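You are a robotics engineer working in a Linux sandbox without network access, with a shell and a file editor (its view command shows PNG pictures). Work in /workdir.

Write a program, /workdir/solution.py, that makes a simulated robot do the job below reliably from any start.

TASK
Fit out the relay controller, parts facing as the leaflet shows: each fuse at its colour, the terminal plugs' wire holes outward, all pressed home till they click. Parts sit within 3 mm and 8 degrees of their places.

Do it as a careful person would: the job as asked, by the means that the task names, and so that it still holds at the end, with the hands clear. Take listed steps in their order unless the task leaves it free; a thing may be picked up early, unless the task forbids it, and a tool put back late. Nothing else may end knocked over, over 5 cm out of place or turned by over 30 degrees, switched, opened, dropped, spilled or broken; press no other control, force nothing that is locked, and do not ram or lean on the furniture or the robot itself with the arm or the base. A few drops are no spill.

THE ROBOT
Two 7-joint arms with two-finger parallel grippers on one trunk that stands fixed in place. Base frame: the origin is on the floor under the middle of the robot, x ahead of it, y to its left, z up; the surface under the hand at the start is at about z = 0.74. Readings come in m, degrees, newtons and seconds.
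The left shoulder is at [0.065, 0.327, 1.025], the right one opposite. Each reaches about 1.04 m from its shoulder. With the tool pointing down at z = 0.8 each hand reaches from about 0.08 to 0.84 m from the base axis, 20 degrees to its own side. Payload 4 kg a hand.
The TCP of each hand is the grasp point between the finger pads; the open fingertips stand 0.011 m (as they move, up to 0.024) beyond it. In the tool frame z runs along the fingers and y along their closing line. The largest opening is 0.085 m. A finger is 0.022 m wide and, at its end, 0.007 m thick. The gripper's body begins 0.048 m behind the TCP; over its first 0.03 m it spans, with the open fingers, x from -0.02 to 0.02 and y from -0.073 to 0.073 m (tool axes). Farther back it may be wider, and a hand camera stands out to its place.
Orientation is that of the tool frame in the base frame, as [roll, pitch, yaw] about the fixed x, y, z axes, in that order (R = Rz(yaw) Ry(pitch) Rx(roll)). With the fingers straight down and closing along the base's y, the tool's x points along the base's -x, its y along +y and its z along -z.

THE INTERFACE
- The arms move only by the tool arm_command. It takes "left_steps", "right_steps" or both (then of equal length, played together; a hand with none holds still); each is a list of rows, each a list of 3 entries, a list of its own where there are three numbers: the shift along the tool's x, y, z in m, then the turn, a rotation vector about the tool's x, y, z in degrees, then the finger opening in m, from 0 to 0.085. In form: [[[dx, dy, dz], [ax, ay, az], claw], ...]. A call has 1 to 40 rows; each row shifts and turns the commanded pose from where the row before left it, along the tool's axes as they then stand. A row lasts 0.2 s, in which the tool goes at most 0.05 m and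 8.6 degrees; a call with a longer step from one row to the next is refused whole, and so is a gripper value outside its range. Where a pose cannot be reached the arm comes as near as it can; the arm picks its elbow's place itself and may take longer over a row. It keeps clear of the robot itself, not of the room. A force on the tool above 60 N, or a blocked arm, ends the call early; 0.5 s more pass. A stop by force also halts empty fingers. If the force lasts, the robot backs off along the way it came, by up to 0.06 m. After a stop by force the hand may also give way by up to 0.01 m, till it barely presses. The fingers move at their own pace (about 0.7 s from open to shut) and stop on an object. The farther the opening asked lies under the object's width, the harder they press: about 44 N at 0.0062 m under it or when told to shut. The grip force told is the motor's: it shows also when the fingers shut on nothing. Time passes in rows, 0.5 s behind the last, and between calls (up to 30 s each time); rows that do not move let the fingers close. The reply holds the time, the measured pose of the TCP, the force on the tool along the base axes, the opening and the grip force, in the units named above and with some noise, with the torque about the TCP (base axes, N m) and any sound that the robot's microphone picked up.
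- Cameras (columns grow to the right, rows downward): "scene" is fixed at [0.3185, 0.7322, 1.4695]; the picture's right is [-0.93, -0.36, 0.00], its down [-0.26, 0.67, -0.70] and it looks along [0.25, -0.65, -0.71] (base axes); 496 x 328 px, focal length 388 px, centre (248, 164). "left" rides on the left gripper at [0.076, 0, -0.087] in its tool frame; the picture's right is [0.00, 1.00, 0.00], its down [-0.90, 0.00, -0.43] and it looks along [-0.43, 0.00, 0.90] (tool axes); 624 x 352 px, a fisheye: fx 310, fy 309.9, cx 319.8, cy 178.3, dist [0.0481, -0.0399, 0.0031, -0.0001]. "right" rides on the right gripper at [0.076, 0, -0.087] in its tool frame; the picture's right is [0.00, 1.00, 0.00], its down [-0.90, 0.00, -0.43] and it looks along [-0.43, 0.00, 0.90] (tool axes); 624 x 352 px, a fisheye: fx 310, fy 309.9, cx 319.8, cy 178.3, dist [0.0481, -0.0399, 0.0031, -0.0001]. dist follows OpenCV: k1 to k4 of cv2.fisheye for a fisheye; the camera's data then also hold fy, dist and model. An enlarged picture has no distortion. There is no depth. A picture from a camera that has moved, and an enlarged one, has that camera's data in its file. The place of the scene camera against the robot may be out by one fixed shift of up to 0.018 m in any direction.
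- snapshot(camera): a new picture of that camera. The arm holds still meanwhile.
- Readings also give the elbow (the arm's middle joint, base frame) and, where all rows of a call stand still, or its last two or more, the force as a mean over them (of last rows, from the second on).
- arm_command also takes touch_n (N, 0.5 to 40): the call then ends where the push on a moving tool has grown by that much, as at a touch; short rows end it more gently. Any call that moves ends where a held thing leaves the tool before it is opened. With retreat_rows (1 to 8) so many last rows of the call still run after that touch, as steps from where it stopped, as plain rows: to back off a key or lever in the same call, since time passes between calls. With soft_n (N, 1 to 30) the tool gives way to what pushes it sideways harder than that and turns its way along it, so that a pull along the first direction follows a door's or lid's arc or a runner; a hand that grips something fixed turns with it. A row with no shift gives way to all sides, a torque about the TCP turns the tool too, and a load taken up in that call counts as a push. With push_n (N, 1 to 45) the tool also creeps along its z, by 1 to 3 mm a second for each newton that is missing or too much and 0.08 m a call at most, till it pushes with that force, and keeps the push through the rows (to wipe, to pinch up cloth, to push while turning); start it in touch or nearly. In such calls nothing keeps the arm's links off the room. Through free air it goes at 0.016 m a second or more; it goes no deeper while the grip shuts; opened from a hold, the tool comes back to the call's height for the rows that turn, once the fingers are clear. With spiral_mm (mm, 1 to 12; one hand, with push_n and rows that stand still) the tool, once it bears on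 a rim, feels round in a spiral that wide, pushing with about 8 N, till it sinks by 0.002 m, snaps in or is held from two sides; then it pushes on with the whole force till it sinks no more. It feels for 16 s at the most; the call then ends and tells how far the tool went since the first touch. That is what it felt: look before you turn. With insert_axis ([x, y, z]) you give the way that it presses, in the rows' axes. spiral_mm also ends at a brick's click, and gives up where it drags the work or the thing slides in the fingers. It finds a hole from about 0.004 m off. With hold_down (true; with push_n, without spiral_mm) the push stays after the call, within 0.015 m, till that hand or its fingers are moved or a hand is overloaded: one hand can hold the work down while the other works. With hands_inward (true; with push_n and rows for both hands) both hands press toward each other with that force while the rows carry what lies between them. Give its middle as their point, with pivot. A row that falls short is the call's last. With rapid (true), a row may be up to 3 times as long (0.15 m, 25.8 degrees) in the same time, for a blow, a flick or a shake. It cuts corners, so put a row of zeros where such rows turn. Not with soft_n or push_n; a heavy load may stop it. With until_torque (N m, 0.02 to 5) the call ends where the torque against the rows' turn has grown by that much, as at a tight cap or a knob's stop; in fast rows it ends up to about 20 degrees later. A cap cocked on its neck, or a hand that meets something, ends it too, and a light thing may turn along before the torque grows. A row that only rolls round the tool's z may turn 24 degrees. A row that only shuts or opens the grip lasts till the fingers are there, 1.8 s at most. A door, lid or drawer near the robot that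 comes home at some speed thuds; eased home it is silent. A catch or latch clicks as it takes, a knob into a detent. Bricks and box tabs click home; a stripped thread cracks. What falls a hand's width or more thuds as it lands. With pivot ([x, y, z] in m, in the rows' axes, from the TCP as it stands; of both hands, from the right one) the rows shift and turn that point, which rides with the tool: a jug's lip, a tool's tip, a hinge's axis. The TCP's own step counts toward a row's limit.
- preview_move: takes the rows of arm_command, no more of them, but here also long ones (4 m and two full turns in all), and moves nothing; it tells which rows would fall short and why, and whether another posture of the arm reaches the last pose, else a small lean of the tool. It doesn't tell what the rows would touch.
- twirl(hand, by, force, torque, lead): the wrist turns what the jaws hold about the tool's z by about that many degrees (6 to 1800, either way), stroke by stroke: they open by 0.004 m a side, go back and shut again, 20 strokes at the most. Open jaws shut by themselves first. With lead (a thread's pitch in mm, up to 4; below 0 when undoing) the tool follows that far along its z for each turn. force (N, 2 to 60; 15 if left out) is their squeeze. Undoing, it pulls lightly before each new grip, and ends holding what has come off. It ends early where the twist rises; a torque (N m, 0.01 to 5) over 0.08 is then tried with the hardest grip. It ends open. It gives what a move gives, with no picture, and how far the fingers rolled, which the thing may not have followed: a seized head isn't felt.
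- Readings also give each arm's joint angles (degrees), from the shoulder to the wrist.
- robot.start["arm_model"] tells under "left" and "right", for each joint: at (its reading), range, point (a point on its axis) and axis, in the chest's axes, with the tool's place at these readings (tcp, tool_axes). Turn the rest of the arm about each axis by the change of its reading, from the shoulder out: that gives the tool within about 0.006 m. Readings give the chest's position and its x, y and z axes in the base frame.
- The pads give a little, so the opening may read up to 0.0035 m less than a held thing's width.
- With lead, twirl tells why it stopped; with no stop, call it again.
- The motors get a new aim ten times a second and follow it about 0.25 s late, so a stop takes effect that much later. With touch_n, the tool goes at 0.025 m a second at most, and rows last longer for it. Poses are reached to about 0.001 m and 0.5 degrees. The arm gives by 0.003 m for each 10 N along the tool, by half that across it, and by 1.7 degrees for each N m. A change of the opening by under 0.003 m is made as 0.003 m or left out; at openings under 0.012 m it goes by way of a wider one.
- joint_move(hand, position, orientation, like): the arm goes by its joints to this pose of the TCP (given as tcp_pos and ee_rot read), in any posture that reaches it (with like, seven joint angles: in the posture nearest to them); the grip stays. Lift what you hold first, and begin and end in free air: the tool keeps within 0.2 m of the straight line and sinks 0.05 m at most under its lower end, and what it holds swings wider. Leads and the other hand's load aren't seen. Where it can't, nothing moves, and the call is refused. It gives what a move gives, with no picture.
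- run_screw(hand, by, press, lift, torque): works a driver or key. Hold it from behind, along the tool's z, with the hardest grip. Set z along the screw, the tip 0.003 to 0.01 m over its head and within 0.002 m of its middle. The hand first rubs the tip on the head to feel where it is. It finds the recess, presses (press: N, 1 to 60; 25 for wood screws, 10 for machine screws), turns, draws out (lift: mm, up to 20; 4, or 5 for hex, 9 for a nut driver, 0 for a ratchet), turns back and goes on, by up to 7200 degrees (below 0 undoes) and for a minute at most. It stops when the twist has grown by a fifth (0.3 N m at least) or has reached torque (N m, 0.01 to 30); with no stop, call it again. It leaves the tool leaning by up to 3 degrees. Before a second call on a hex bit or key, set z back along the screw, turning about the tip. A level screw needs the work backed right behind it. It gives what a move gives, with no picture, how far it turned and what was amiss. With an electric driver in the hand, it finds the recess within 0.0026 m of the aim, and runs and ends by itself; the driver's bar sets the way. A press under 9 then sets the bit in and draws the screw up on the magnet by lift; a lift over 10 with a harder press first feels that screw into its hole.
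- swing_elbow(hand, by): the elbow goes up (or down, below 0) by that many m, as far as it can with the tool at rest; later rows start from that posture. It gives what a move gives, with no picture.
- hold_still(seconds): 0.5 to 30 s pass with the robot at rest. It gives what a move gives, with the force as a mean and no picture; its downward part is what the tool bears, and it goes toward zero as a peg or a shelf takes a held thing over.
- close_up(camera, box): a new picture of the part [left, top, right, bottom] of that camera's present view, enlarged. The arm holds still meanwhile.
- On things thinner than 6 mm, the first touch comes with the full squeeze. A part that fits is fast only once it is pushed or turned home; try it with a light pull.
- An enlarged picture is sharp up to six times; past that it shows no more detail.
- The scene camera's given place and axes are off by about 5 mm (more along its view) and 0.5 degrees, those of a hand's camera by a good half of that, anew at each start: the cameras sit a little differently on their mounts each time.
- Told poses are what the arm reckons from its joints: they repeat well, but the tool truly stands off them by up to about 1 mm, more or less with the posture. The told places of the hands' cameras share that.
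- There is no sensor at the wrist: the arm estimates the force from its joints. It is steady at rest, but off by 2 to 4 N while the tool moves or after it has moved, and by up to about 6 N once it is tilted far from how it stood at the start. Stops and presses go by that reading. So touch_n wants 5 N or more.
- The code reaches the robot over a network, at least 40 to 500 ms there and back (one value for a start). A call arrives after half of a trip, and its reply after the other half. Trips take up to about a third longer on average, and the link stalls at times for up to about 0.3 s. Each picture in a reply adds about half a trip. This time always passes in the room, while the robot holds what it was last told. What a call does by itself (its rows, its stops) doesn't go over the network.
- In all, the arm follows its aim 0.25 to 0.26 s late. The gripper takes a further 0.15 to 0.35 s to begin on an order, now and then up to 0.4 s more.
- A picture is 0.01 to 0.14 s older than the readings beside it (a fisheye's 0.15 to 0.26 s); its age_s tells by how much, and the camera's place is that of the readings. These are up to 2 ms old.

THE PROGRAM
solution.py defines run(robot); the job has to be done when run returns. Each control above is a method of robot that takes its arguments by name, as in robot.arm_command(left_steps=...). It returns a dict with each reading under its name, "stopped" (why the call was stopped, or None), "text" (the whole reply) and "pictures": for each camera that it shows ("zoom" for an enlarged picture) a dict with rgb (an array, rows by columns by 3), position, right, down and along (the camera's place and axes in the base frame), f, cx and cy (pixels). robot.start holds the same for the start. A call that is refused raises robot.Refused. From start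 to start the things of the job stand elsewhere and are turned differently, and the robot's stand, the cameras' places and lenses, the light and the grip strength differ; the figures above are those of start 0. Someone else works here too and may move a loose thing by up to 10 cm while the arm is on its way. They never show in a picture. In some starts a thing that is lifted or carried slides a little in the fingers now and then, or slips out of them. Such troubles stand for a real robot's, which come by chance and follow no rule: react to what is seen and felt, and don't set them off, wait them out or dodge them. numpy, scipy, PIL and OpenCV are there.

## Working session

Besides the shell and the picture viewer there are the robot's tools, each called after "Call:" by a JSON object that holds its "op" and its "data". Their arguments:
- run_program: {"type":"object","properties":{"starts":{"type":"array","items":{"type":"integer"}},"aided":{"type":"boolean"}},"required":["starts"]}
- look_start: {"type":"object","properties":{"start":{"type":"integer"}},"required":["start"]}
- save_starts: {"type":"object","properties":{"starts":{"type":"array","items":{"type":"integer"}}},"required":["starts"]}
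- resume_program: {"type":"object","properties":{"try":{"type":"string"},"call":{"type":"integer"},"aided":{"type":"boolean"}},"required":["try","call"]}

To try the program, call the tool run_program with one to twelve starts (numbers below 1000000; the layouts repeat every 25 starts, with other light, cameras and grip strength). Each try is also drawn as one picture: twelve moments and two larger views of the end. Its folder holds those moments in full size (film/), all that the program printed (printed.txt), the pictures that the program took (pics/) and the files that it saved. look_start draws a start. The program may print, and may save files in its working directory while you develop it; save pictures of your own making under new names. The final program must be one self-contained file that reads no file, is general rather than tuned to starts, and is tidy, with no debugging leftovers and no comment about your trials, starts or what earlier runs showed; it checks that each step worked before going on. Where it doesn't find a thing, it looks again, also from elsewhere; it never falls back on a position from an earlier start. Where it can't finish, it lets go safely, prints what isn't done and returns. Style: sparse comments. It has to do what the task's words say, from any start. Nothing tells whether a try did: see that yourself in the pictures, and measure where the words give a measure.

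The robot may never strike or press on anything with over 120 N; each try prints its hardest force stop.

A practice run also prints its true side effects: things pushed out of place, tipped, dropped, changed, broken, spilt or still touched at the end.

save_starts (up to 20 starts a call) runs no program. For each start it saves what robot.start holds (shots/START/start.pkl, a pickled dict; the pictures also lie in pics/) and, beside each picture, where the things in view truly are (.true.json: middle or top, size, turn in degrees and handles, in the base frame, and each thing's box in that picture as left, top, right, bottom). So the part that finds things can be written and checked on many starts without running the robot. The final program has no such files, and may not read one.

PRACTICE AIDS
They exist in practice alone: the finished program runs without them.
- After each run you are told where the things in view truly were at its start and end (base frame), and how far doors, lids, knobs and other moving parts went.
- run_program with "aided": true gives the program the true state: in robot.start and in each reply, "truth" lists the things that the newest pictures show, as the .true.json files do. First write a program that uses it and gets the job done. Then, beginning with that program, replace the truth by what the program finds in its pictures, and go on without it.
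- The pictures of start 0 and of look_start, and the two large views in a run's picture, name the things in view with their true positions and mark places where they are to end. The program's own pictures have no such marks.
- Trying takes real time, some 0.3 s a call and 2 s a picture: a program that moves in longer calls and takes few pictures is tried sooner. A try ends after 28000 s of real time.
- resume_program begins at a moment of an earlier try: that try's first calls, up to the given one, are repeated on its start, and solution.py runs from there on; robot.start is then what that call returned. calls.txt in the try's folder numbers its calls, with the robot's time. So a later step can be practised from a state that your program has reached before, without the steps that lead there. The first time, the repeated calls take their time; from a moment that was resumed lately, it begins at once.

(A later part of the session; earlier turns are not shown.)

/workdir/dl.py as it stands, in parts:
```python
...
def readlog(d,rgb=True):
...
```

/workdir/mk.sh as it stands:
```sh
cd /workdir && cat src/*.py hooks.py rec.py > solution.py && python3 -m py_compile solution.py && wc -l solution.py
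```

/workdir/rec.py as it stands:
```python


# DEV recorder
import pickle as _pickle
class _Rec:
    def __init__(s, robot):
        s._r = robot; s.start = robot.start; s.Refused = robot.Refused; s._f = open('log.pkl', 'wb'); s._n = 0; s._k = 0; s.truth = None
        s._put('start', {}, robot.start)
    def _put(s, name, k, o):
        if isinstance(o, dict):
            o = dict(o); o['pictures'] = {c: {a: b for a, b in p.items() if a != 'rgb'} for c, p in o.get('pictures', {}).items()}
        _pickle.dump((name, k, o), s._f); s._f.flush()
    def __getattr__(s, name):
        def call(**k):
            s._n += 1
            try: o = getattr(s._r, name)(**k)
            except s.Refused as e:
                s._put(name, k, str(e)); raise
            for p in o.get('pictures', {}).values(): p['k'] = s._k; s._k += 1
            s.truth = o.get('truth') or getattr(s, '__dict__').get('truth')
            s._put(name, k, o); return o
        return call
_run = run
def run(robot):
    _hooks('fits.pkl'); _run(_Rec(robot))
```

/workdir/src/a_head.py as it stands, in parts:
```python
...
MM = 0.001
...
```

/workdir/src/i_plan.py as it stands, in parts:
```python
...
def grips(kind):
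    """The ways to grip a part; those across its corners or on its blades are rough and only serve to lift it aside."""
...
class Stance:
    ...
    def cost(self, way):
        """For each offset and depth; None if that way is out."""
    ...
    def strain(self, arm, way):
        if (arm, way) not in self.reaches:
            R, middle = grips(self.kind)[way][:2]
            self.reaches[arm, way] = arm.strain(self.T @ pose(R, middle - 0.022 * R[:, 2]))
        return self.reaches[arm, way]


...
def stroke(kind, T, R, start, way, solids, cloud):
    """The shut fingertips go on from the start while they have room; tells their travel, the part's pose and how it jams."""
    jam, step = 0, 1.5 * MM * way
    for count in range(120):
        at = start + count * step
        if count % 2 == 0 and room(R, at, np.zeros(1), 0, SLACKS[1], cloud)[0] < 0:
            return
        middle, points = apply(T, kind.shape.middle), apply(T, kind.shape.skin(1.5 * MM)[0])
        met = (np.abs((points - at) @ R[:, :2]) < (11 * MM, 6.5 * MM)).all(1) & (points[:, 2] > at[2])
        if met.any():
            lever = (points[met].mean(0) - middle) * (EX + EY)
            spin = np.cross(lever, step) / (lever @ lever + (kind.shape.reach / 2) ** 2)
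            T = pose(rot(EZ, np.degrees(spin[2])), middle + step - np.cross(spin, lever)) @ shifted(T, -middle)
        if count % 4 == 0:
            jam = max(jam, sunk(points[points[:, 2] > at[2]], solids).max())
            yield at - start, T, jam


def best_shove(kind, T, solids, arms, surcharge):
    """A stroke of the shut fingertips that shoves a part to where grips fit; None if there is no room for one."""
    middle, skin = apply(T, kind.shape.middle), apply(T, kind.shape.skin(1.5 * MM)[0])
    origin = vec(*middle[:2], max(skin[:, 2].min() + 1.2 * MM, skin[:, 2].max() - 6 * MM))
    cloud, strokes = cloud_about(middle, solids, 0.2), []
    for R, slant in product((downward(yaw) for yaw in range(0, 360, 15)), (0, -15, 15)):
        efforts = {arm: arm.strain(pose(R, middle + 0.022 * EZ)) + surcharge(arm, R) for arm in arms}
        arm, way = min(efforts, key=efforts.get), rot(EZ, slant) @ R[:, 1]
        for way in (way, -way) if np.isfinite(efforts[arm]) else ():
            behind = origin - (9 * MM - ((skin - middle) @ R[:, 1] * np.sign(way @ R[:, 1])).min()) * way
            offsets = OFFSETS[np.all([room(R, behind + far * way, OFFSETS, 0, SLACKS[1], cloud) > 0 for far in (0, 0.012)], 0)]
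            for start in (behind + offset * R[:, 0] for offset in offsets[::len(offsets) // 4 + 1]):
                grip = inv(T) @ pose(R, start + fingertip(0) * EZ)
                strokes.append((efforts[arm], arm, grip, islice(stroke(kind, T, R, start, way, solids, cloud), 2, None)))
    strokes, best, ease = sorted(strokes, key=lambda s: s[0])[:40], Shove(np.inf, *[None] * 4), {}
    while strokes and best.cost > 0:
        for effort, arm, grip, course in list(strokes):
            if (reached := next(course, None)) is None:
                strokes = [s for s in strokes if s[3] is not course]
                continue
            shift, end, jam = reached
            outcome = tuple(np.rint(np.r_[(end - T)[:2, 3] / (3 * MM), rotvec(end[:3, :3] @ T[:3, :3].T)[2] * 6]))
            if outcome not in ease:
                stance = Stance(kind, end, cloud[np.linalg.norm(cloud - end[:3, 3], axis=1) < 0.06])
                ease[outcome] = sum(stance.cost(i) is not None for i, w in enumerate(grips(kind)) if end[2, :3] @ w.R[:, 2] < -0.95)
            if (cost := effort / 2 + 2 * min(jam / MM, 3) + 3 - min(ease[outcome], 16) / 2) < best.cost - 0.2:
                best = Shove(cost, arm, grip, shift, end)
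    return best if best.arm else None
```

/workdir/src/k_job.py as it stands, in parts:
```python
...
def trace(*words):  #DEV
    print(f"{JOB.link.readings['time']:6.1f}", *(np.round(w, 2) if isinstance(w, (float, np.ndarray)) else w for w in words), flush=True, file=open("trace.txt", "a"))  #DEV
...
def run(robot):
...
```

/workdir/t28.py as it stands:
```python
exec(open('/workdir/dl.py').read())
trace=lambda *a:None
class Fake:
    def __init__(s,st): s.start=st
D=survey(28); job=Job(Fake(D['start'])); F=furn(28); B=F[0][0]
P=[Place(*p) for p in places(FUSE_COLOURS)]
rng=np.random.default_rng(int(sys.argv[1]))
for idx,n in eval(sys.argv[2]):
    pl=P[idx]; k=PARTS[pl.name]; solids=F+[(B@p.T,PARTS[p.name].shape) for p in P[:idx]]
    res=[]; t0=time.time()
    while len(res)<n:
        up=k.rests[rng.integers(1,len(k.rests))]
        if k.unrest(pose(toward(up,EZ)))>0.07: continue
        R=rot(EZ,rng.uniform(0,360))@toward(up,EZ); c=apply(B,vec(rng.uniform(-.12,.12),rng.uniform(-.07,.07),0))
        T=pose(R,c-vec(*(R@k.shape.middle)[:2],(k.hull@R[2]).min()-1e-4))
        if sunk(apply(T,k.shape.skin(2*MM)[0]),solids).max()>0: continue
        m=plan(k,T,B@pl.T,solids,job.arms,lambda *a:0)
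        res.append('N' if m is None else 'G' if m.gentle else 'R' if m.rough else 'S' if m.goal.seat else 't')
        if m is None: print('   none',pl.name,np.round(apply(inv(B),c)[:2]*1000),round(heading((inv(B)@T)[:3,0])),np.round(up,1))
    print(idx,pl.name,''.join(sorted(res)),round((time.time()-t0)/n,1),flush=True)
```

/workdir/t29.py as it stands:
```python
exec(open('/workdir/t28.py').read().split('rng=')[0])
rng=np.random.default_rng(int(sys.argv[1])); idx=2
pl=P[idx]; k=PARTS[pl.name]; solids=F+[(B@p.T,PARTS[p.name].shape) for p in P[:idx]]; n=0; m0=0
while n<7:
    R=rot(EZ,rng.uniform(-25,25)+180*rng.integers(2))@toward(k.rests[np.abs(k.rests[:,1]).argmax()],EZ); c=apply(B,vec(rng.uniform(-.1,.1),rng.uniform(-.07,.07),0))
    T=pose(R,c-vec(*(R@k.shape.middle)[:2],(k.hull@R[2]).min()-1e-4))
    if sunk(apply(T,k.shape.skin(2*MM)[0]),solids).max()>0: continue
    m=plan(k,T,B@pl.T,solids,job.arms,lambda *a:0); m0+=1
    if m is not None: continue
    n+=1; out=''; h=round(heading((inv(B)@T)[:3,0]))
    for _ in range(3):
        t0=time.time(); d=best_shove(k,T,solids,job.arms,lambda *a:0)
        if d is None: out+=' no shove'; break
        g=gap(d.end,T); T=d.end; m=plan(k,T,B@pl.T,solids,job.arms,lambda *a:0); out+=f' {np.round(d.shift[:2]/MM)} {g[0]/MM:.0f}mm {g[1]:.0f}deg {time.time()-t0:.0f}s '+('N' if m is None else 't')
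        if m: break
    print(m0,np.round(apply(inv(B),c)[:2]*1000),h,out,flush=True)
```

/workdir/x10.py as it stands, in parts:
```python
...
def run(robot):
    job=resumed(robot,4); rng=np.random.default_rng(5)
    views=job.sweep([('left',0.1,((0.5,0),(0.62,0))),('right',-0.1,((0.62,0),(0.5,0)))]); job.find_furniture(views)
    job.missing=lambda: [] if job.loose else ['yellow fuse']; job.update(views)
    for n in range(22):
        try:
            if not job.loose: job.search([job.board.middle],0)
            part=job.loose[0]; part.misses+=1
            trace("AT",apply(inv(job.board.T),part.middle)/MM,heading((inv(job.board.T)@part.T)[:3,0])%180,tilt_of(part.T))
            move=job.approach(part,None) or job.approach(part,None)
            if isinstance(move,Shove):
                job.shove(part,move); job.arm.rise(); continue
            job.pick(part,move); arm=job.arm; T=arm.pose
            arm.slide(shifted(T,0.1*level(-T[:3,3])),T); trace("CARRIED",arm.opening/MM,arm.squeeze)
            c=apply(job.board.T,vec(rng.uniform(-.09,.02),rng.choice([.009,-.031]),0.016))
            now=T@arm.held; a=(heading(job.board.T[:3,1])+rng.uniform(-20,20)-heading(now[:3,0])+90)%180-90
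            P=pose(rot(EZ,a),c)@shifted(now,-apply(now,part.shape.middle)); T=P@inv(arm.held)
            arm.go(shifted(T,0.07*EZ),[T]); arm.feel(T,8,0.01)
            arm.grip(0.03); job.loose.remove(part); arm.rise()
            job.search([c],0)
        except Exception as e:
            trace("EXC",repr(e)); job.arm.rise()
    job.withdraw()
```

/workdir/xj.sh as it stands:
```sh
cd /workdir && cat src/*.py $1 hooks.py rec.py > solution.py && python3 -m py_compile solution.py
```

```bash
cd /workdir && python3 - <<'E'
s=open('src/i_plan.py').read()
a="                ease[outcome] = sum(stance.cost(i) is not None for i, w in enumerate(grips(kind)) if end[2, :3] @ w.R[:, 2] < -0.95)\n"
b='''                ease[outcome] = sum(stance.cost(way) is not None and min(stance.strain(a, way) for a in arms) < np.inf
                                    for way, hold in enumerate(grips(kind)) if end[2, :3] @ hold.R[:, 2] < -0.95)
'''
assert a in s
s=s.replace(a,b).replace("+ 3 - min(ease[outcome], 16) / 2)","+ 2 - min(ease[outcome], 6))")
open('src/i_plan.py','w').write(s)
E
bash mk.sh; (python3 t29.py 1 & python3 t29.py 2; wait)
```

```text
2218 solution.py
1 [31.  9.] -112  [  0. -12.] 10mm 18deg 5s t
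2 [93. 26.] 86  [  3. -12.] 9mm 15deg 3s t
1 [-71.  63.] -89  [  5. -17.] 16mm 18deg 9s t
5 [78. 16.] -93  [17. -5.] 10mm 40deg 7s t
6 [-23.  66.] -73  [ 3. 12.] 7mm 12deg 4s t
3 [  8. -31.] 101  [  0. -54.] 52mm 13deg 17s t
7 [-99. -33.] -106  [ 0. 12.] 9mm 16deg 4s t
8 [ 1. 65.] -84  [-12.  -0.] 5mm 17deg 5s N [-12.  -0.] 3mm 8deg 5s N [-12.   3.] 2mm 9deg 4s N
9 [-43. -26.] 71  [-6. 10.] 8mm 11deg 6s t
10 [15. 66.] 81  [-18.  -0.] 5mm 38deg 7s t
10 [-12. -28.] -107  [  0. -60.] 56mm 20deg 14s t
12 [ 57. -29.] 91  [  6. -10.] 10mm 7deg 6s t
13 [-70.  65.] -76  [ 6. 10.] 9mm 16deg 5s t
11 [-58.   9.] 113  [ 0. 60.] 56mm 26deg 9s t
```

```bash
cd /workdir && sed -i 's/Stance(kind, end, cloud\[np.linalg.norm(cloud - end\[:3, 3\], axis=1) < 0.06\])/Stance(kind, end, cloud_about(apply(end, kind.shape.middle), solids))/' src/i_plan.py && bash mk.sh && python3 t29.py 2 && bash xj.sh x10.py
```

```text
2218 solution.py
1 [31.  9.] -112  [  0. -12.] 10mm 18deg 5s t
2 [93. 26.] 86  [  3. -12.] 9mm 15deg 3s t
5 [78. 16.] -93  [17. -5.] 10mm 40deg 7s t
6 [-23.  66.] -73  [ 3. 12.] 7mm 12deg 5s t
8 [ 1. 65.] -84  [-12.  -0.] 5mm 17deg 5s N [-12.  -0.] 3mm 8deg 5s N [-12.   3.] 2mm 9deg 4s N
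10 [-12. -28.] -107  [  0. -60.] 56mm 20deg 15s t
11 [-58.   9.] 113  [ 0. 60.] 56mm 26deg 9s t
```

Call:
{"op": "resume_program", "data": {"try": "runs/033_start4", "call": 179, "aided": true}}

```text
start 4: the program ran to its end; ended at 1635 s after 384 calls; force stops 0; side effects: none; picture: runs/039_start4/film.png
truly, at the start (base frame, m): red fuse middle [0.63, 0.231, 0.754], turned -90.0 degrees; blue fuse middle [0.5, 0.409, 0.742], turned 75.0 degrees; yellow fuse middle [0.728, -0.001, 0.742], turned -105.0 degrees; green fuse middle [0.657, 0.214, 0.742], turned 67.0 degrees; green terminal plug middle [0.382, 0.224, 0.746], turned 102.0 degrees; green terminal plug middle [0.555, 0.279, 0.756], turned -90.0 degrees; green terminal plug middle [0.481, 0.183, 0.746], turned -106.0 degrees; green terminal plug middle [0.555, 0.183, 0.756], turned -90.0 degrees; blue display module middle [0.492, 0.01, 0.749], turned 121.0 degrees; purple control module middle [0.541, -0.392, 0.749], turned -23.0 degrees; red radio module middle [0.744, -0.207, 0.754], turned -49.0 degrees; white knob middle [0.812, -0.293, 0.748], turned -140.0 degrees; orange relay middle [0.678, 0.318, 0.75], turned 99.0 degrees; orange relay middle [0.734, 0.255, 0.765], turned -89.0 degrees; orange relay middle [0.735, 0.207, 0.765], turned -89.0 degrees; orange relay middle [0.673, 0.153, 0.75], turned -48.0 degrees
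truly, at the end (base frame, m): red fuse middle [0.63, 0.231, 0.754], turned -90.0 degrees; blue fuse middle [0.402, 0.08, 0.742], turned 120.0 degrees; yellow fuse middle [0.577, 0.09, 0.755], turned 3.0 degrees; green fuse middle [0.657, 0.214, 0.742], turned 67.0 degrees; green terminal plug middle [0.382, 0.224, 0.746], turned 102.0 degrees; green terminal plug middle [0.555, 0.279, 0.756], turned -90.0 degrees; green terminal plug middle [0.481, 0.183, 0.746], turned -106.0 degrees; green terminal plug middle [0.555, 0.183, 0.756], turned -90.0 degrees; blue display module middle [0.492, 0.01, 0.749], turned 121.0 degrees; purple control module middle [0.541, -0.392, 0.749], turned -23.0 degrees; red radio module middle [0.744, -0.207, 0.754], turned -49.0 degrees; white knob middle [0.812, -0.293, 0.748], turned -140.0 degrees; orange relay middle [0.678, 0.318, 0.75], turned 99.0 degrees; orange relay middle [0.734, 0.255, 0.765], turned -89.0 degrees; orange relay middle [0.735, 0.207, 0.765], turned -89.0 degrees; orange relay middle [0.673, 0.153, 0.75], turned -48.0 degrees
```

```bash
cd /workdir && cut -c1-120 runs/039_start4/trace.txt | grep -E "AT |->|shoved|gripped|CARRIED|EXC|NO WAY|other" | head -90
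```

```text
 437.0 AT [-77.95   0.26   2.48] 111.05 87.48
 437.0 yellow fuse -> shove right [  0. -12.   0.] 2.01
 511.5  shoved [ -0.17 -11.56   0.28] [  0. -12.   0.] [ 0.3 -0.8  0.1]
 518.5 AT [-71.55   2.83   2.68] 86.5 87.51
 518.5 yellow fuse -> shove right [   0. -114.    0.] -1.67
 568.9  shoved [ 0.33 -4.63  4.22] [   0. -114.    0.] [1.6 0.7 0.1]
 575.6 AT [-71.61   3.63   2.67] 84.8 87.51
 595.7 yellow fuse -> shove left [   0. -114.    0.] -3.62
 627.5  shoved [ 3.1  -4.8  -0.02] [   0. -114.    0.] [1.3 2.  0.3]
 634.2 AT [-69.15   4.64   2.44] 72.97 87.52
 634.2 yellow fuse -> shove left [   0. -114.    0.] -3.67
 691.1  shoved [  -0.13 -113.79   -0.37] [   0. -114.    0.] [ 1.1  1.4 -0.5]
 698.1 AT [39.17  7.24  2.64] 89.34 87.5
 698.1 yellow fuse -> table 87 left [ 0.62 -0.06  0.76] tilt 87 lean 3>3 w 19 cost 37.2 shallow 
 726.2  gripped 18.3 of 19.1 [ 0.    0.61 -1.57] [ 0.7 -0.4  3.2] 30.6
 732.3 CARRIED 18.3 31.1
 758.9 AT [24.18  7.12  2.43] 84.2 87.52
 758.9 yellow fuse -> shove left [  0. -18.   0.] -3.99
 780.1  shoved [ -0.04 -18.    -0.04] [  0. -18.   0.] [ 1.4  0.5 -0.7]
 786.9 AT [39.01  7.14  2.47] 89.92 87.47
 786.9 yellow fuse -> table 87 left [ 0.62 -0.06  0.76] tilt 87 lean 3>3 w 19 cost 37.3 shallow 
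 820.4  gripped 18.3 of 19.1 [ 0.02  0.46 -0.22] [0.3 0.2 0.7] 30.8
 826.3 CARRIED 18.3 30.4
 852.2 AT [-28.28 -35.2    2.52] 86.17 87.53
 852.2 yellow fuse -> shove left [ 0. 84.  0.] -3.99
 910.0  shoved [ 0.63 25.97  2.98] [ 0. 84.  0.] [0.9 0.9 1.7]
 919.3 AT [-38.14 -35.35   2.56] 87.58 87.51
 919.3 yellow fuse -> shove left [ 0. 72.  0.] -3.99
 983.4  shoved [ 0.19 25.18  2.76] [ 0. 72.  0.] [-0.2  1.   3.8]
 990.4 AT [-50.25 -35.39   3.11] 87.91 81.44
1005.8 yellow fuse -> shove right [ 0. 60.  0.] -1.74
1053.0  shoved [ 0.7  26.24  2.44] [ 0. 60.  0.] [ 0.4 -0.1  4. ]
1062.6 AT [-60.53 -35.69   2.67] 88.82 87.53
1062.6 yellow fuse -> shove right [ 0. 54.  0.] -3.99
1116.5  shoved [ 0.13 22.44  2.53] [ 0. 54.  0.] [ 1.8 -1.2  3.1]
1126.1 AT [-66.22 -35.55   2.66] 88.82 87.49
1146.8 yellow fuse -> shove left [ 0. 48.  0.] -3.74
1196.6  shoved [ 0.68 47.46  3.12] [ 0. 48.  0.] [ 1.9 -1.1  5.1]
1206.1 AT [-92.63 -36.19   2.65] 89.13 87.52
1223.9 yellow fuse -> shove right [ 0. 18.  0.] -3.74
1262.4  shoved [ 0.8  18.39  1.8 ] [ 0. 18.  0.] [ 1.3 -2.6  2. ]
1269.2 AT [-100.38  -36.62    3.23] 88.84 90.88
1269.2 yellow fuse -> shove right [ 8.49 -8.49  0.  ] 2.01
1297.8  shoved [ 8.58 -8.74  0.11] [ 8.49 -8.49  0.  ] [ 0.2 -1.2  0.8]
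1304.6 AT [-97.4  -35.75   2.62] 91.23 87.56
1314.7 yellow fuse -> shove left [ 0. 12.  0.] -1.74
1348.5  shoved [-3.36 11.84  0.71] [-3.11 11.59  0.  ] [0.1 0.9 0.3]
1355.5 AT [-99.68 -36.4    2.63] 89.95 87.53
1355.5 yellow fuse -> shove left [  6.   -10.39   0.  ] 2.01
1400.2  shoved [  5.63 -10.34  -0.07] [  6.   -10.39   0.  ] [-0.5  0.5 -1.5]
1407.2 AT [-94.79 -35.45   2.63] 90.97 87.52
1407.2 yellow fuse -> shove left [ 0. 18.  0.] -2.49
1444.1  shoved [ 0.16 17.7   2.33] [ 0. 18.  0.] [ 0.8 -0.3  1.2]
1451.0 AT [-101.22  -35.42    2.58] 90.84 87.52
1451.0 yellow fuse -> shove left [10.39 -6.    0.  ] 2.01
1480.8  shoved [10.03 -6.02  0.22] [10.39 -6.    0.  ] [0.4 0.8 0.3]
1487.8 AT [-96.98 -33.83   2.59] 94.26 87.48
1487.8 yellow fuse -> shove left [ 8.49 -8.49  0.  ] 2.01
1517.4  shoved [ 8.5  -8.44  0.72] [ 8.49 -8.49  0.  ] [-0.2  1.1 -0.2]
1524.6 AT [-95.15 -33.41   2.58] 94.29 87.56
1533.3 yellow fuse -> shove right [-0. 18.  0.] -1.54
1561.7  shoved [ 0.87 18.38  2.06] [ 0. 18.  0.] [ 1.1 -2.9  2.7]
1568.7 AT [-101.03  -33.46    2.56] 91.53 87.53
1568.7 yellow fuse -> shove right [-3.11 11.59  0.  ] -0.32
1591.4  shoved [-2.59 10.32  0.22] [-3.11 11.59  0.  ] [ 0.8 -1.8  0.4]
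1598.5 AT [-105.1   -33.45    2.56] 96.47 87.51
1598.5 yellow fuse -> shove right [ 3.11 11.59  0.  ] -3.99
1621.6  shoved [ 3.29 11.97  0.13] [ 3.11 11.59  0.  ] [ 1.1 -2.4  0.8]
```

```bash
cd /workdir && python3 - <<'E'
s=open('src/i_plan.py').read()
a="""        if met.any():
            lever"""
b="""        if met.any():
            if points[met, 2].max() < at[2] + 2.5 * MM:
                return
            lever"""
assert a in s
s=s.replace(a,b).replace('"""The shut fingertips go on from the start while they have room; tells their travel, the part\'s pose and how it jams."""','''"""The shut fingertips go on while they have room and would not ride over the part; gives their travel, its pose and jam."""''')
open('src/i_plan.py','w').write(s)
s=open('x10.py').read()
s=s.replace("default_rng(5)","default_rng(6)").replace("range(22)","range(24)")
open('x10.py','w').write(s)
E
bash xj.sh x10.py
```

```text
(no output)
```

Call:
{"op": "resume_program", "data": {"try": "runs/033_start4", "call": 179, "aided": true}}

```text
start 4: the program ran to its end; ended at 1553 s after 444 calls; force stops 1, the hardest at 60 N; side effects: none; picture: runs/040_start4/film.png
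truly, at the start (base frame, m): red fuse middle [0.63, 0.231, 0.754], turned -90.0 degrees; blue fuse middle [0.5, 0.409, 0.742], turned 75.0 degrees; yellow fuse middle [0.728, -0.001, 0.742], turned -105.0 degrees; green fuse middle [0.657, 0.214, 0.742], turned 67.0 degrees; green terminal plug middle [0.382, 0.224, 0.746], turned 102.0 degrees; green terminal plug middle [0.555, 0.279, 0.756], turned -90.0 degrees; green terminal plug middle [0.481, 0.183, 0.746], turned -106.0 degrees; green terminal plug middle [0.555, 0.183, 0.756], turned -90.0 degrees; blue display module middle [0.492, 0.01, 0.749], turned 121.0 degrees; purple control module middle [0.541, -0.392, 0.749], turned -23.0 degrees; red radio module middle [0.744, -0.207, 0.754], turned -49.0 degrees; white knob middle [0.812, -0.293, 0.748], turned -140.0 degrees; orange relay middle [0.678, 0.318, 0.75], turned 99.0 degrees; orange relay middle [0.734, 0.255, 0.765], turned -89.0 degrees; orange relay middle [0.735, 0.207, 0.765], turned -89.0 degrees; orange relay middle [0.673, 0.153, 0.75], turned -48.0 degrees
truly, at the end (base frame, m): red fuse middle [0.63, 0.231, 0.754], turned -90.0 degrees; blue fuse middle [0.402, 0.08, 0.742], turned 120.0 degrees; yellow fuse middle [0.586, -0.027, 0.755], turned 23.0 degrees; green fuse middle [0.657, 0.214, 0.742], turned 67.0 degrees; green terminal plug middle [0.382, 0.224, 0.746], turned 102.0 degrees; green terminal plug middle [0.555, 0.279, 0.756], turned -90.0 degrees; green terminal plug middle [0.481, 0.183, 0.746], turned -106.0 degrees; green terminal plug middle [0.555, 0.183, 0.756], turned -90.0 degrees; blue display module middle [0.492, 0.01, 0.749], turned 121.0 degrees; purple control module middle [0.541, -0.392, 0.749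], turned -23.0 degrees; red radio module middle [0.744, -0.207, 0.754], turned -49.0 degrees; white knob middle [0.812, -0.293, 0.748], turned -140.0 degrees; orange relay middle [0.678, 0.318, 0.75], turned 99.0 degrees; orange relay middle [0.734, 0.255, 0.765], turned -89.0 degrees; orange relay middle [0.735, 0.207, 0.765], turned -89.0 degrees; orange relay middle [0.673, 0.153, 0.75], turned -48.0 degrees
```

```bash
cd /workdir && cut -c1-110 runs/040_start4/trace.txt | grep -E "AT |shoved|gripped|CARRIED|EXC|NO WAY|other" | head -90
```

```text
 437.1 AT [-77.71   0.32   2.48] 111.2 87.48
 455.3  other plan (0.017217083407958345, 76.38767210523739)
 471.2  other plan (0.018752634754164776, 116.22854576338123)
 471.2 EXC AttributeError("'NoneType' object has no attribute 'tips'")
 471.2 AT [-7.745e+01  5.000e-02  4.890e+00] 110.89 94.34
 506.7  other plan (0.019583232038288656, 121.57627429227671)
 537.7  gripped 19.1 of 20.62 [ 0.43 -0.2  -1.92] [-1.9  0.3  3.8] 30.5
 543.6 CARRIED 19.1 30.7
 562.0 AT [ -2.24 -26.36   2.54] 94.08 87.53
 596.5  shoved [ -0.95 -48.57   0.09] [  0. -48.   0.] [ 0.4 -0.6 -1. ]
 603.4 AT [ 39.3  -34.59   2.53] 74.95 87.48
 624.4  shoved [  2.95 -11.81   0.46] [  3.11 -11.59   0.  ] [-0.7 -0.3 -0.3]
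 631.3 AT [ 45.64 -34.86   2.55] 79.1 87.51
 657.0  shoved [ 5.97 -5.04  0.26] [  4.66 -17.39   0.  ] [0.4 2.8 1. ]
 664.0 AT [ 49.67 -32.22   2.54] 76.57 87.48
 697.7  gripped 12.8 of 25.31 [ 3.04  3.67 -1.29] [4.7 1.5 1.3] 30.9
 706.2 EXC Trouble('the yellow fuse does not come away')
 707.2 AT [ 49.41 -32.56   2.53] 76.89 87.57
 743.8  shoved [  5.25 -17.37   0.16] [  4.66 -17.39   0.  ] [ 0.  -1.1  0.2]
 750.7 AT [ 66.29 -28.96   2.57] 109.53 87.56
 776.3  gripped 22.3 of 25.31 [-0.01 -1.52 -0.8 ] [-0.2 -2.   6.1] 30.5
 782.2 CARRIED 22.3 31.0
 806.1 AT [-46.19   8.2    2.58] 88.66 87.5
 841.3  shoved [  0.14 -89.78   0.36] [  0. -90.   0.] [-0.1 -0.2 -0.3]
 848.3 AT [39.14  7.45  2.54] 89.15 87.49
 876.7  gripped 18.3 of 19.1 [-0.14  0.06 -1.26] [-0.3 -1.   3.5] 30.4
 882.6 CARRIED 18.3 30.9
 900.1 AT [4.74 6.48 2.58] 80.03 87.52
 930.9  shoved [  0.29 -41.48   0.88] [  0. -42.   0.] [-0.2 -0.3 -1. ]
 937.8 AT [41.62  6.06  2.59] 89.02 87.49
 966.1  gripped 18.3 of 19.1 [ 0.26  0.07 -1.27] [-0.7 -1.9  3.9] 30.4
 972.1 CARRIED 18.3 30.4
 991.5 AT [ 11.12 -36.21   2.64] 77.37 87.52
1041.6  shoved [  0.91 -47.78   2.58] [   0. -108.    0.] [ 1.5  1.  -0.1]
1048.7 AT [ 52.72 -34.58   2.68] 83.85 87.46
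1087.3  shoved [-14.72   9.23   3.25] [-15.59   9.     0.  ] [ 3.3 -1.6  4.3]
1094.2 AT [ 49.06 -36.62   2.69] 103.07 87.57
1130.4  shoved [-11.37  -2.93   0.4 ] [-11.59  -3.11   0.  ] [ 1.7 -2.2 -0.2]
1137.7 AT [ 47.11 -37.91   2.45] 110.97 87.54
1152.9  other plan (0.0315720007023663, 29.950368318731208)
1161.3  other plan (0.012768934357550095, 73.16819555214826)
1161.3 EXC AttributeError("'NoneType' object has no attribute 'tips'")
1161.3 AT [ 47.16 -37.68   2.48] 110.13 87.53
1209.8  shoved [  3.94 -10.66   1.92] [  6.21 -23.18   0.  ] [1.2 1.5 1.3]
1216.9 AT [ 52.22 -35.04   2.53] 86.32 87.5
1229.8  other plan (0.028863814476939656, 30.00000000579897)
1263.9  shoved [ 3.53 -5.81  1.5 ] [  6.21 -23.18   0.  ] [2.3 1.2 0.8]
1270.9 AT [ 52.77 -34.05   2.56] 80.79 87.52
1297.0  shoved [-10.21  -9.59   2.91] [-15.59  -9.     0.  ] [ 8.8 -0.4  1.6]
1303.8 AT [ 52.87 -33.15   3.59] 73.44 92.2
1333.8  gripped 22.3 of 25.09 [ 1.12 -1.14 -1.29] [-0.1 -3.2  4.6] 30.1
1341.0 EXC Trouble('the yellow fuse does not come away')
1342.0 AT [ 53.27 -33.     2.53] 73.33 87.4
1360.6  other plan (0.007885095609527298, 41.872553776741114)
1390.2  gripped 19.1 of 19.1 [-0.75 -0.27 -1.06] [ 1.   2.2 -0.1] 31.3
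1396.2 CARRIED 19.1 30.7
1423.0 AT [-69.76 -34.13   6.43] 48.73 91.57
1458.0  gripped 24.9 of 25.31 [ 0.36 -0.27 -1.28] [ 1.3 -0.1  2.6] 31.2
1459.2 EXC Slipped('the part left the fingers')
1460.7 AT [-70.54 -34.46   2.48] 49.55 87.54
1501.5  shoved [ -0.28 -60.12  -0.37] [   0. -120.    0.] [-1.3  1.9  0.7]
1508.3 AT [  6.01 -23.65   2.5 ] 107.87 87.45
1538.8  shoved [ 0.1  -5.76  0.19] [ -0. -42.   0.] [-1.   2.2  1. ]
```

```bash
cd /workdir && cat tr.sh; bash tr.sh 040_start4 868 878 | cut -c1-140; python3 - <<'E'
exec(open('/workdir/dl.py').read())
L=readlog('runs/040_start4') if 'readlog' in globals() else None
for name,k,o in L:
    if isinstance(o,dict) and 'time' in o:
        t=o['time']
        if o.get('stopped') and '60' in str(o['stopped']) or 'force' in str(o.get('stopped')): print(t,name,str(o['stopped'])[:200],{a:(len(b) if 'steps' in a else b) for a,b in k.items()})
        if 866<t<878: print('  ',t,name,np.round(o['left_tcp_pos'],4),o['left_force'],o['left_gripper_width'],str(o.get('stopped'))[:30], [np.round(np.sum([r[0] for r in k['left_steps']],0)*1000,2)] if 'left_steps' in k else '')
E
```

```text
# tr.sh run t0 t1 [exclude regex]
awk -v a=$2 -v b=$3 '$1>=a && $1<=b' runs/$1/trace.txt | grep -vE "${4:-bear|board|vias|stiff}" | sed -E 's/  +/ /g; s/\[ /[/g' | cut -c1-${W:-120}
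 876.7 gripped 18.3 of 19.1 [-0.14 0.06 -1.26] [-0.3 -1. 3.5] 30.4
657.0 arm_command stopped in row 5 (left hand): the force on the tool changed by as much as was asked; the commanded pose now lies on the row's line, as far along as the tool got {'left_steps': 5, 'touch_n': 9}
699.4 arm_command stopped in row 5 (left hand): the force on the tool changed by as much as was asked; the commanded pose now lies on the row's line, as far along as the tool got {'left_steps': 5, 'touch_n': 12}
   866.7 arm_command [0.3  0.47 1.02] [1.3, 0.6, 0.4] 0.0188 None 
   867.6 arm_command [0.3  0.47 1.02] [1.0, 0.6, 0.6] 0.0188 None 
   871.2 arm_command [0.3  0.47 1.02] [1.2, 0.5, 0.4] 0.0188 None 
   872.6 arm_command [0.3  0.47 1.02] [1.1, 0.5, 0.4] 0.0188 None 
   874.0 arm_command [0.3  0.47 1.02] [1.0, 0.7, 0.4] 0.0188 None 
   875.0 arm_command [0.3  0.47 1.02] [1.1, 0.5, 0.3] 0.0188 None 
   876.7 arm_command [0.3  0.47 1.02] [1.1, 0.6, 0.4] 0.0188 None 
1041.6 arm_command stopped in row 16 (right hand): the force on the tool changed by as much as was asked; the commanded pose now lies on the row's line, as far along as the tool got {'right_steps': 27, 'touch_n': 9}
1209.8 arm_command stopped in row 6 (right hand): the force on the tool changed by as much as was asked; the commanded pose now lies on the row's line, as far along as the tool got {'right_steps': 6, 'touch_n': 9}
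1263.9 arm_command stopped in row 5 (right hand): the force on the tool changed by as much as was asked; the commanded pose now lies on the row's line, as far along as the tool got {'right_steps': 6, 'touch_n': 9}
1459.2 arm_command stopped in row 3 (left hand): the force on the tool passed its limit at 60 N (the readings are from after the stop); the commanded pose is now the measured one {'left_steps': 5, 'touch_n': 12}
1501.5 arm_command stopped in row 18 (left hand): the force on the tool changed by as much as was asked; the commanded pose now lies on the row's line, as far along as the tool got {'left_steps': 30, 'touch_n': 9}
1538.8 arm_command stopped in row 5 (left hand): the force on the tool changed by as much as was asked; the commanded pose now lies on the row's line, as far along as the tool got {'left_steps': 11, 'touch_n': 9}
```

```bash
cd /workdir && python3 - <<'E'
exec(open('/workdir/dl.py').read())
L=readlog('runs/040_start4')
for name,k,o in L:
    if isinstance(o,dict) and 'time' in o:
        t=o['time']
        for s,a,b in (('right',866,879),('left',1451,1461)):
            if a<t<b: print('  ',t,name,np.round(np.array(o[s+'_tcp_pos'])*1000,1),o[s+'_force'],o[s+'_gripper_width'],o[s+'_finger_force'],str(o.get('stopped'))[:30], [np.round(np.sum([r[0] for r in k[s+'_steps']],0)*1000,2)] if s+'_steps' in k else '',o.get('heard'))
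E
```

```text
   866.7 arm_command [616.4 -73.8 847.8] [0.1, -0.3, -0.6] 0.0249 0.1 None [array([0, 0, 0])] None
   867.6 arm_command [616.1 -72.5 847.9] [0.2, -0.4, -0.6] 0.0249 0.0 None [array([0.73, 0.01, 0.03])] None
   871.2 arm_command [616.1 -71.3 778.2] [0.1, -0.8, 0.4] 0.0244 0.0 None [array([-1.32, -0.  , 69.97])] None
   872.6 arm_command [616.6 -71.1 776.5] [-0.8, -1.0, 3.4] 0.0244 0.1 None [array([-0.71, -0.23,  3.84])] None
   874.0 arm_command [616.5 -71.1 776.5] [0.6, -0.8, 6.9] 0.0244 0.1 None [array([-0.68, -1.32,  2.26])] None
   875.0 arm_command [616.6 -71.1 776.5] [0.6, -0.6, 3.3] 0.0244 0.0 None [array([ 1.05,  1.06, -3.03])] None
   876.7 arm_command [616.2 -70.7 776.8] [-0.3, -1.0, 3.5] 0.0183 30.4 None [array([0, 0, 0])] None
   878.5 arm_command [616.2 -71.  788.6] [1.1, -1.2, 0.0] 0.0183 30.9 None [array([  0.65,  -0.13, -13.5 ])] None
   1452.7 arm_command [575.5  50.2 778. ] [0.9, 0.5, -0.6] 0.0351 0.0 None [array([-0.91,  0.91, 69.97])] None
   1454.0 arm_command [576.6  50.1 776.4] [-0.2, 1.6, 3.3] 0.0351 0.0 None [array([-0.13,  0.14,  4.  ])] None
   1455.4 arm_command [576.5  49.9 776.2] [1.8, 1.5, 5.4] 0.0351 0.3 None [array([-1.93, -0.61,  2.24])] None
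   1456.4 arm_command [576.6  50.3 776.2] [1.8, 1.1, 1.1] 0.0351 0.1 None [array([ 2.43,  0.23, -3.36])] None
   1458.0 arm_command [577.4  50.2 777.2] [1.3, -0.1, 2.6] 0.0249 31.2 None [array([0, 0, 0])] None
   1459.2 arm_command [577.6  53.  776.9] [0.4, 0.8, -0.4] 0.0 22.8 stopped in row 3 (left hand):  [array([  0.75,  -0.08, -13.64])] None
   1460.7 arm_command [576.7  53.1 865.8] [0.0, 0.7, -0.5] 0.0 23.5 None [array([  2.46,  -3.23, -88.01])] None
```

```bash
cd /workdir && bash mk.sh && ls runs/040_start4 && cat > sm.sh <<'E'
# sm.sh run... : short summary
for r in "$@"; do d=$(ls -d runs/${r}*); for e in $d; do echo "== $e $(tail -1 $e/printed.txt | cut -c1-100) HOME $(grep -c HOME $e/trace.txt) moves $(grep -c -- '->' $e/trace.txt) pecks $(grep -c 'peck 12' $e/trace.txt) end $(tail -1 $e/trace.txt | cut -c1-7)"; grep -E "TROUBLE|NO WAY|REFUSED|SURVEY|other plan|gone|started|shove|Traceback" $e/trace.txt | grep -v "SURVEY 6 16 missing \[\]" | cut -c1-100; done; done
E
```

```text
2220 solution.py
calls.txt
film
film.png
fits.pkl
log.pkl
pics
printed.txt
solution.py
trace.txt
```

Call:
{"op": "run_program", "data": {"starts": [1,3,6,0], "aided": true}}

```text
start 1: the program ran to its end; ended at 2098 s after 989 calls; force stops 0; side effects: none; picture: runs/041_start1/film.png
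truly, at the start (base frame, m): red fuse middle [0.541, 0.221, 0.742], turned -61.0 degrees; blue fuse middle [0.514, 0.329, 0.742], turned 7.0 degrees; yellow fuse middle [0.606, 0.118, 0.742], turned 153.0 degrees; green fuse middle [0.609, 0.193, 0.742], turned 172.0 degrees; green terminal plug middle [0.399, 0.286, 0.746], turned -70.0 degrees; green terminal plug middle [0.409, 0.152, 0.756], turned -118.0 degrees; green terminal plug middle [0.386, 0.11, 0.756], turned -118.0 degrees; green terminal plug middle [0.524, 0.108, 0.746], turned -11.0 degrees; blue display module middle [0.731, -0.344, 0.749], turned -171.0 degrees; purple control module middle [0.66, -0.26, 0.749], turned 73.0 degrees; red radio module middle [0.444, -0.123, 0.754], turned 7.0 degrees; white knob middle [0.497, -0.351, 0.748], turned 83.0 degrees; orange relay middle [0.715, 0.35, 0.75], turned -128.0 degrees; orange relay middle [0.823, 0.224, 0.75], turned -1.0 degrees; orange relay middle [0.737, 0.24, 0.75], turned -145.0 degrees; orange relay middle [0.66, 0.044, 0.751], turned 20.0 degrees
truly, at the end (base frame, m): red fuse middle [0.55, 0.028, 0.764], turned 90.0 degrees; blue fuse middle [0.55, -0.013, 0.764], turned 90.0 degrees; yellow fuse middle [0.55, -0.054, 0.764], turned -90.0 degrees; green fuse middle [0.55, -0.095, 0.764], turned 90.0 degrees; green terminal plug middle [0.506, -0.054, 0.766], turned -90.0 degrees; green terminal plug middle [0.506, -0.013, 0.766], turned -90.0 degrees; green terminal plug middle [0.506, 0.028, 0.766], turned -89.0 degrees; green terminal plug middle [0.506, -0.095, 0.766], turned -90.0 degrees; blue display module middle [0.606, -0.156, 0.764], turned -90.0 degrees; purple control module middle [0.558, -0.156, 0.764],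 turned -90.0 degrees; red radio module middle [0.51, -0.138, 0.769], turned -90.0 degrees; white knob middle [0.51, -0.178, 0.77], turned 165.0 degrees; orange relay middle [0.598, -0.014, 0.775], turned -90.0 degrees; orange relay middle [0.598, -0.096, 0.775], turned -90.0 degrees; orange relay middle [0.598, -0.055, 0.775], turned -90.0 degrees; orange relay middle [0.598, 0.028, 0.775], turned -90.0 degrees
All parts are fitted.

start 3: the program ran to its end; ended at 1469 s after 812 calls; force stops 0; side effects: none; picture: runs/041_start3/film.png
truly, at the start (base frame, m): red fuse middle [0.58, 0.231, 0.754], turned -90.0 degrees; blue fuse middle [0.739, 0.298, 0.742], turned -110.0 degrees; yellow fuse middle [0.625, 0.161, 0.742], turned -65.0 degrees; green fuse middle [0.555, 0.168, 0.742], turned -165.0 degrees; green terminal plug middle [0.437, 0.276, 0.746], turned -138.0 degrees; green terminal plug middle [0.505, 0.279, 0.756], turned -90.0 degrees; green terminal plug middle [0.539, 0.226, 0.746], turned -68.0 degrees; green terminal plug middle [0.418, 0.087, 0.746], turned 103.0 degrees; blue display module middle [0.527, -0.246, 0.749], turned -65.0 degrees; purple control module middle [0.655, -0.448, 0.749], turned -90.0 degrees; red radio module middle [0.715, -0.109, 0.754], turned -138.0 degrees; white knob middle [0.731, -0.018, 0.748], turned -155.0 degrees; orange relay middle [0.624, 0.327, 0.75], turned 77.0 degrees; orange relay middle [0.793, 0.257, 0.75], turned -67.0 degrees; orange relay middle [0.709, 0.112, 0.75], turned -106.0 degrees; orange relay middle [0.794, 0.175, 0.75], turned 40.0 degrees
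truly, at the end (base frame, m): red fuse middle [0.55, 0.078, 0.764], turned -90.0 degrees; blue fuse middle [0.55, 0.037, 0.764], turned 90.0 degrees; yellow fuse middle [0.55, -0.004, 0.764], turned 90.0 degrees; green fuse middle [0.55, -0.045, 0.764], turned 90.0 degrees; green terminal plug middle [0.506, -0.004, 0.766], turned -90.0 degrees; green terminal plug middle [0.506, 0.078, 0.766], turned -90.0 degrees; green terminal plug middle [0.506, -0.045, 0.767], turned -91.0 degrees; green terminal plug middle [0.506, 0.037, 0.766], turned -90.0 degrees; blue display module middle [0.606, -0.106, 0.764], turned -91.0 degrees; purple control module middle [0.558, -0.106, 0.764], turned -90.0 degrees; red radio module middle [0.51, -0.088, 0.769], turned -90.0 degrees; white knob middle [0.51, -0.128, 0.77], turned -130.0 degrees; orange relay middle [0.598, 0.078, 0.775], turned 90.0 degrees; orange relay middle [0.598, -0.004, 0.775], turned -90.0 degrees; orange relay middle [0.598, 0.037, 0.775], turned -90.0 degrees; orange relay middle [0.598, -0.045, 0.775], turned 90.0 degrees
All parts are fitted.

start 6: the program ran to its end; ended at 1628 s after 912 calls; force stops 0; side effects: none; picture: runs/041_start6/film.png
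truly, at the start (base frame, m): red fuse middle [0.68, 0.081, 0.754], turned -90.0 degrees; blue fuse middle [0.643, 0.15, 0.742], turned 164.0 degrees; yellow fuse middle [0.566, 0.048, 0.742], turned -179.0 degrees; green fuse middle [0.717, 0.15, 0.742], turned -40.0 degrees; green terminal plug middle [0.589, 0.267, 0.746], turned 123.0 degrees; green terminal plug middle [0.513, 0.171, 0.746], turned -112.0 degrees; green terminal plug middle [0.575, 0.098, 0.746], turned 91.0 degrees; green terminal plug middle [0.439, -0.044, 0.746], turned 108.0 degrees; blue display module middle [0.567, -0.125, 0.749], turned 68.0 degrees; purple control module middle [0.762, -0.3, 0.749], turned -143.0 degrees; red radio module middle [0.53, -0.481, 0.754], turned -113.0 degrees; white knob middle [0.779, -0.521, 0.748], turned 64.0 degrees; orange relay middle [0.755, 0.268, 0.75], turned -35.0 degrees; orange relay middle [0.857, 0.113, 0.75], turned -51.0 degrees; orange relay middle [0.765, 0.081, 0.765], turned -90.0 degrees; orange relay middle [0.726, 0.056, 0.75], turned 84.0 degrees
truly, at the end (base frame, m): red fuse middle [0.65, -0.072, 0.764], turned -90.0 degrees; blue fuse middle [0.65, -0.113, 0.764], turned 90.0 degrees; yellow fuse middle [0.65, -0.154, 0.764], turned 90.0 degrees; green fuse middle [0.65, -0.195, 0.764], turned 90.0 degrees; green terminal plug middle [0.605, -0.195, 0.766], turned -90.0 degrees; green terminal plug middle [0.606, -0.113, 0.766], turned -90.0 degrees; green terminal plug middle [0.606, -0.154, 0.766], turned -91.0 degrees; green terminal plug middle [0.606, -0.072, 0.766], turned -91.0 degrees; blue display module middle [0.706, -0.256, 0.764], turned -90.0 degrees; purple control module middle [0.658, -0.256, 0.764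], turned -91.0 degrees; red radio module middle [0.61, -0.238, 0.769], turned -90.0 degrees; white knob middle [0.61, -0.278, 0.77], turned 136.0 degrees; orange relay middle [0.698, -0.154, 0.775], turned -90.0 degrees; orange relay middle [0.698, -0.195, 0.775], turned -90.0 degrees; orange relay middle [0.698, -0.072, 0.775], turned -90.0 degrees; orange relay middle [0.698, -0.113, 0.775], turned -90.0 degrees
All parts are fitted.

start 0: the program ran to its end; ended at 1535 s after 791 calls; force stops 0; side effects: none; picture: runs/041_start0/film.png
truly, at the start (base frame, m): red fuse middle [0.553, 0.198, 0.742], turned -171.0 degrees; blue fuse middle [0.56, 0.437, 0.742], turned -57.0 degrees; yellow fuse middle [0.531, 0.119, 0.745], turned -63.0 degrees; green fuse middle [0.58, 0.279, 0.754], turned -90.0 degrees; green terminal plug middle [0.406, 0.311, 0.746], turned 138.0 degrees; green terminal plug middle [0.37, 0.181, 0.746], turned 78.0 degrees; green terminal plug middle [0.423, 0.149, 0.746], turned -127.0 degrees; green terminal plug middle [0.451, 0.06, 0.746], turned 172.0 degrees; blue display module middle [0.691, 0.074, 0.749], turned 132.0 degrees; purple control module middle [0.654, -0.198, 0.749], turned 71.0 degrees; red radio module middle [0.356, -0.022, 0.754], turned 125.0 degrees; white knob middle [0.705, -0.342, 0.748], turned 163.0 degrees; orange relay middle [0.738, 0.317, 0.75], turned 171.0 degrees; orange relay middle [0.734, 0.241, 0.75], turned -145.0 degrees; orange relay middle [0.665, 0.231, 0.765], turned -90.0 degrees; orange relay middle [0.629, 0.164, 0.75], turned -88.0 degrees
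truly, at the end (base frame, m): red fuse middle [0.55, 0.078, 0.764], turned -90.0 degrees; blue fuse middle [0.55, 0.037, 0.764], turned 90.0 degrees; yellow fuse middle [0.55, -0.004, 0.764], turned -90.0 degrees; green fuse middle [0.55, -0.045, 0.764], turned -90.0 degrees; green terminal plug middle [0.506, 0.037, 0.766], turned -90.0 degrees; green terminal plug middle [0.506, 0.078, 0.766], turned -90.0 degrees; green terminal plug middle [0.506, -0.004, 0.766], turned -90.0 degrees; green terminal plug middle [0.506, -0.045, 0.766], turned -90.0 degrees; blue display module middle [0.606, -0.106, 0.764], turned -90.0 degrees; purple control module middle [0.558, -0.106, 0.764], turned -91.0 degrees; red radio module middle [0.51, -0.088, 0.769], turned -90.0 degrees; white knob middle [0.51, -0.128, 0.77], turned -10.0 degrees; orange relay middle [0.598, -0.045, 0.775], turned 90.0 degrees; orange relay middle [0.598, -0.004, 0.775], turned -90.0 degrees; orange relay middle [0.598, 0.078, 0.775], turned -90.0 degrees; orange relay middle [0.598, 0.036, 0.775], turned -90.0 degrees
All parts are fitted.
```

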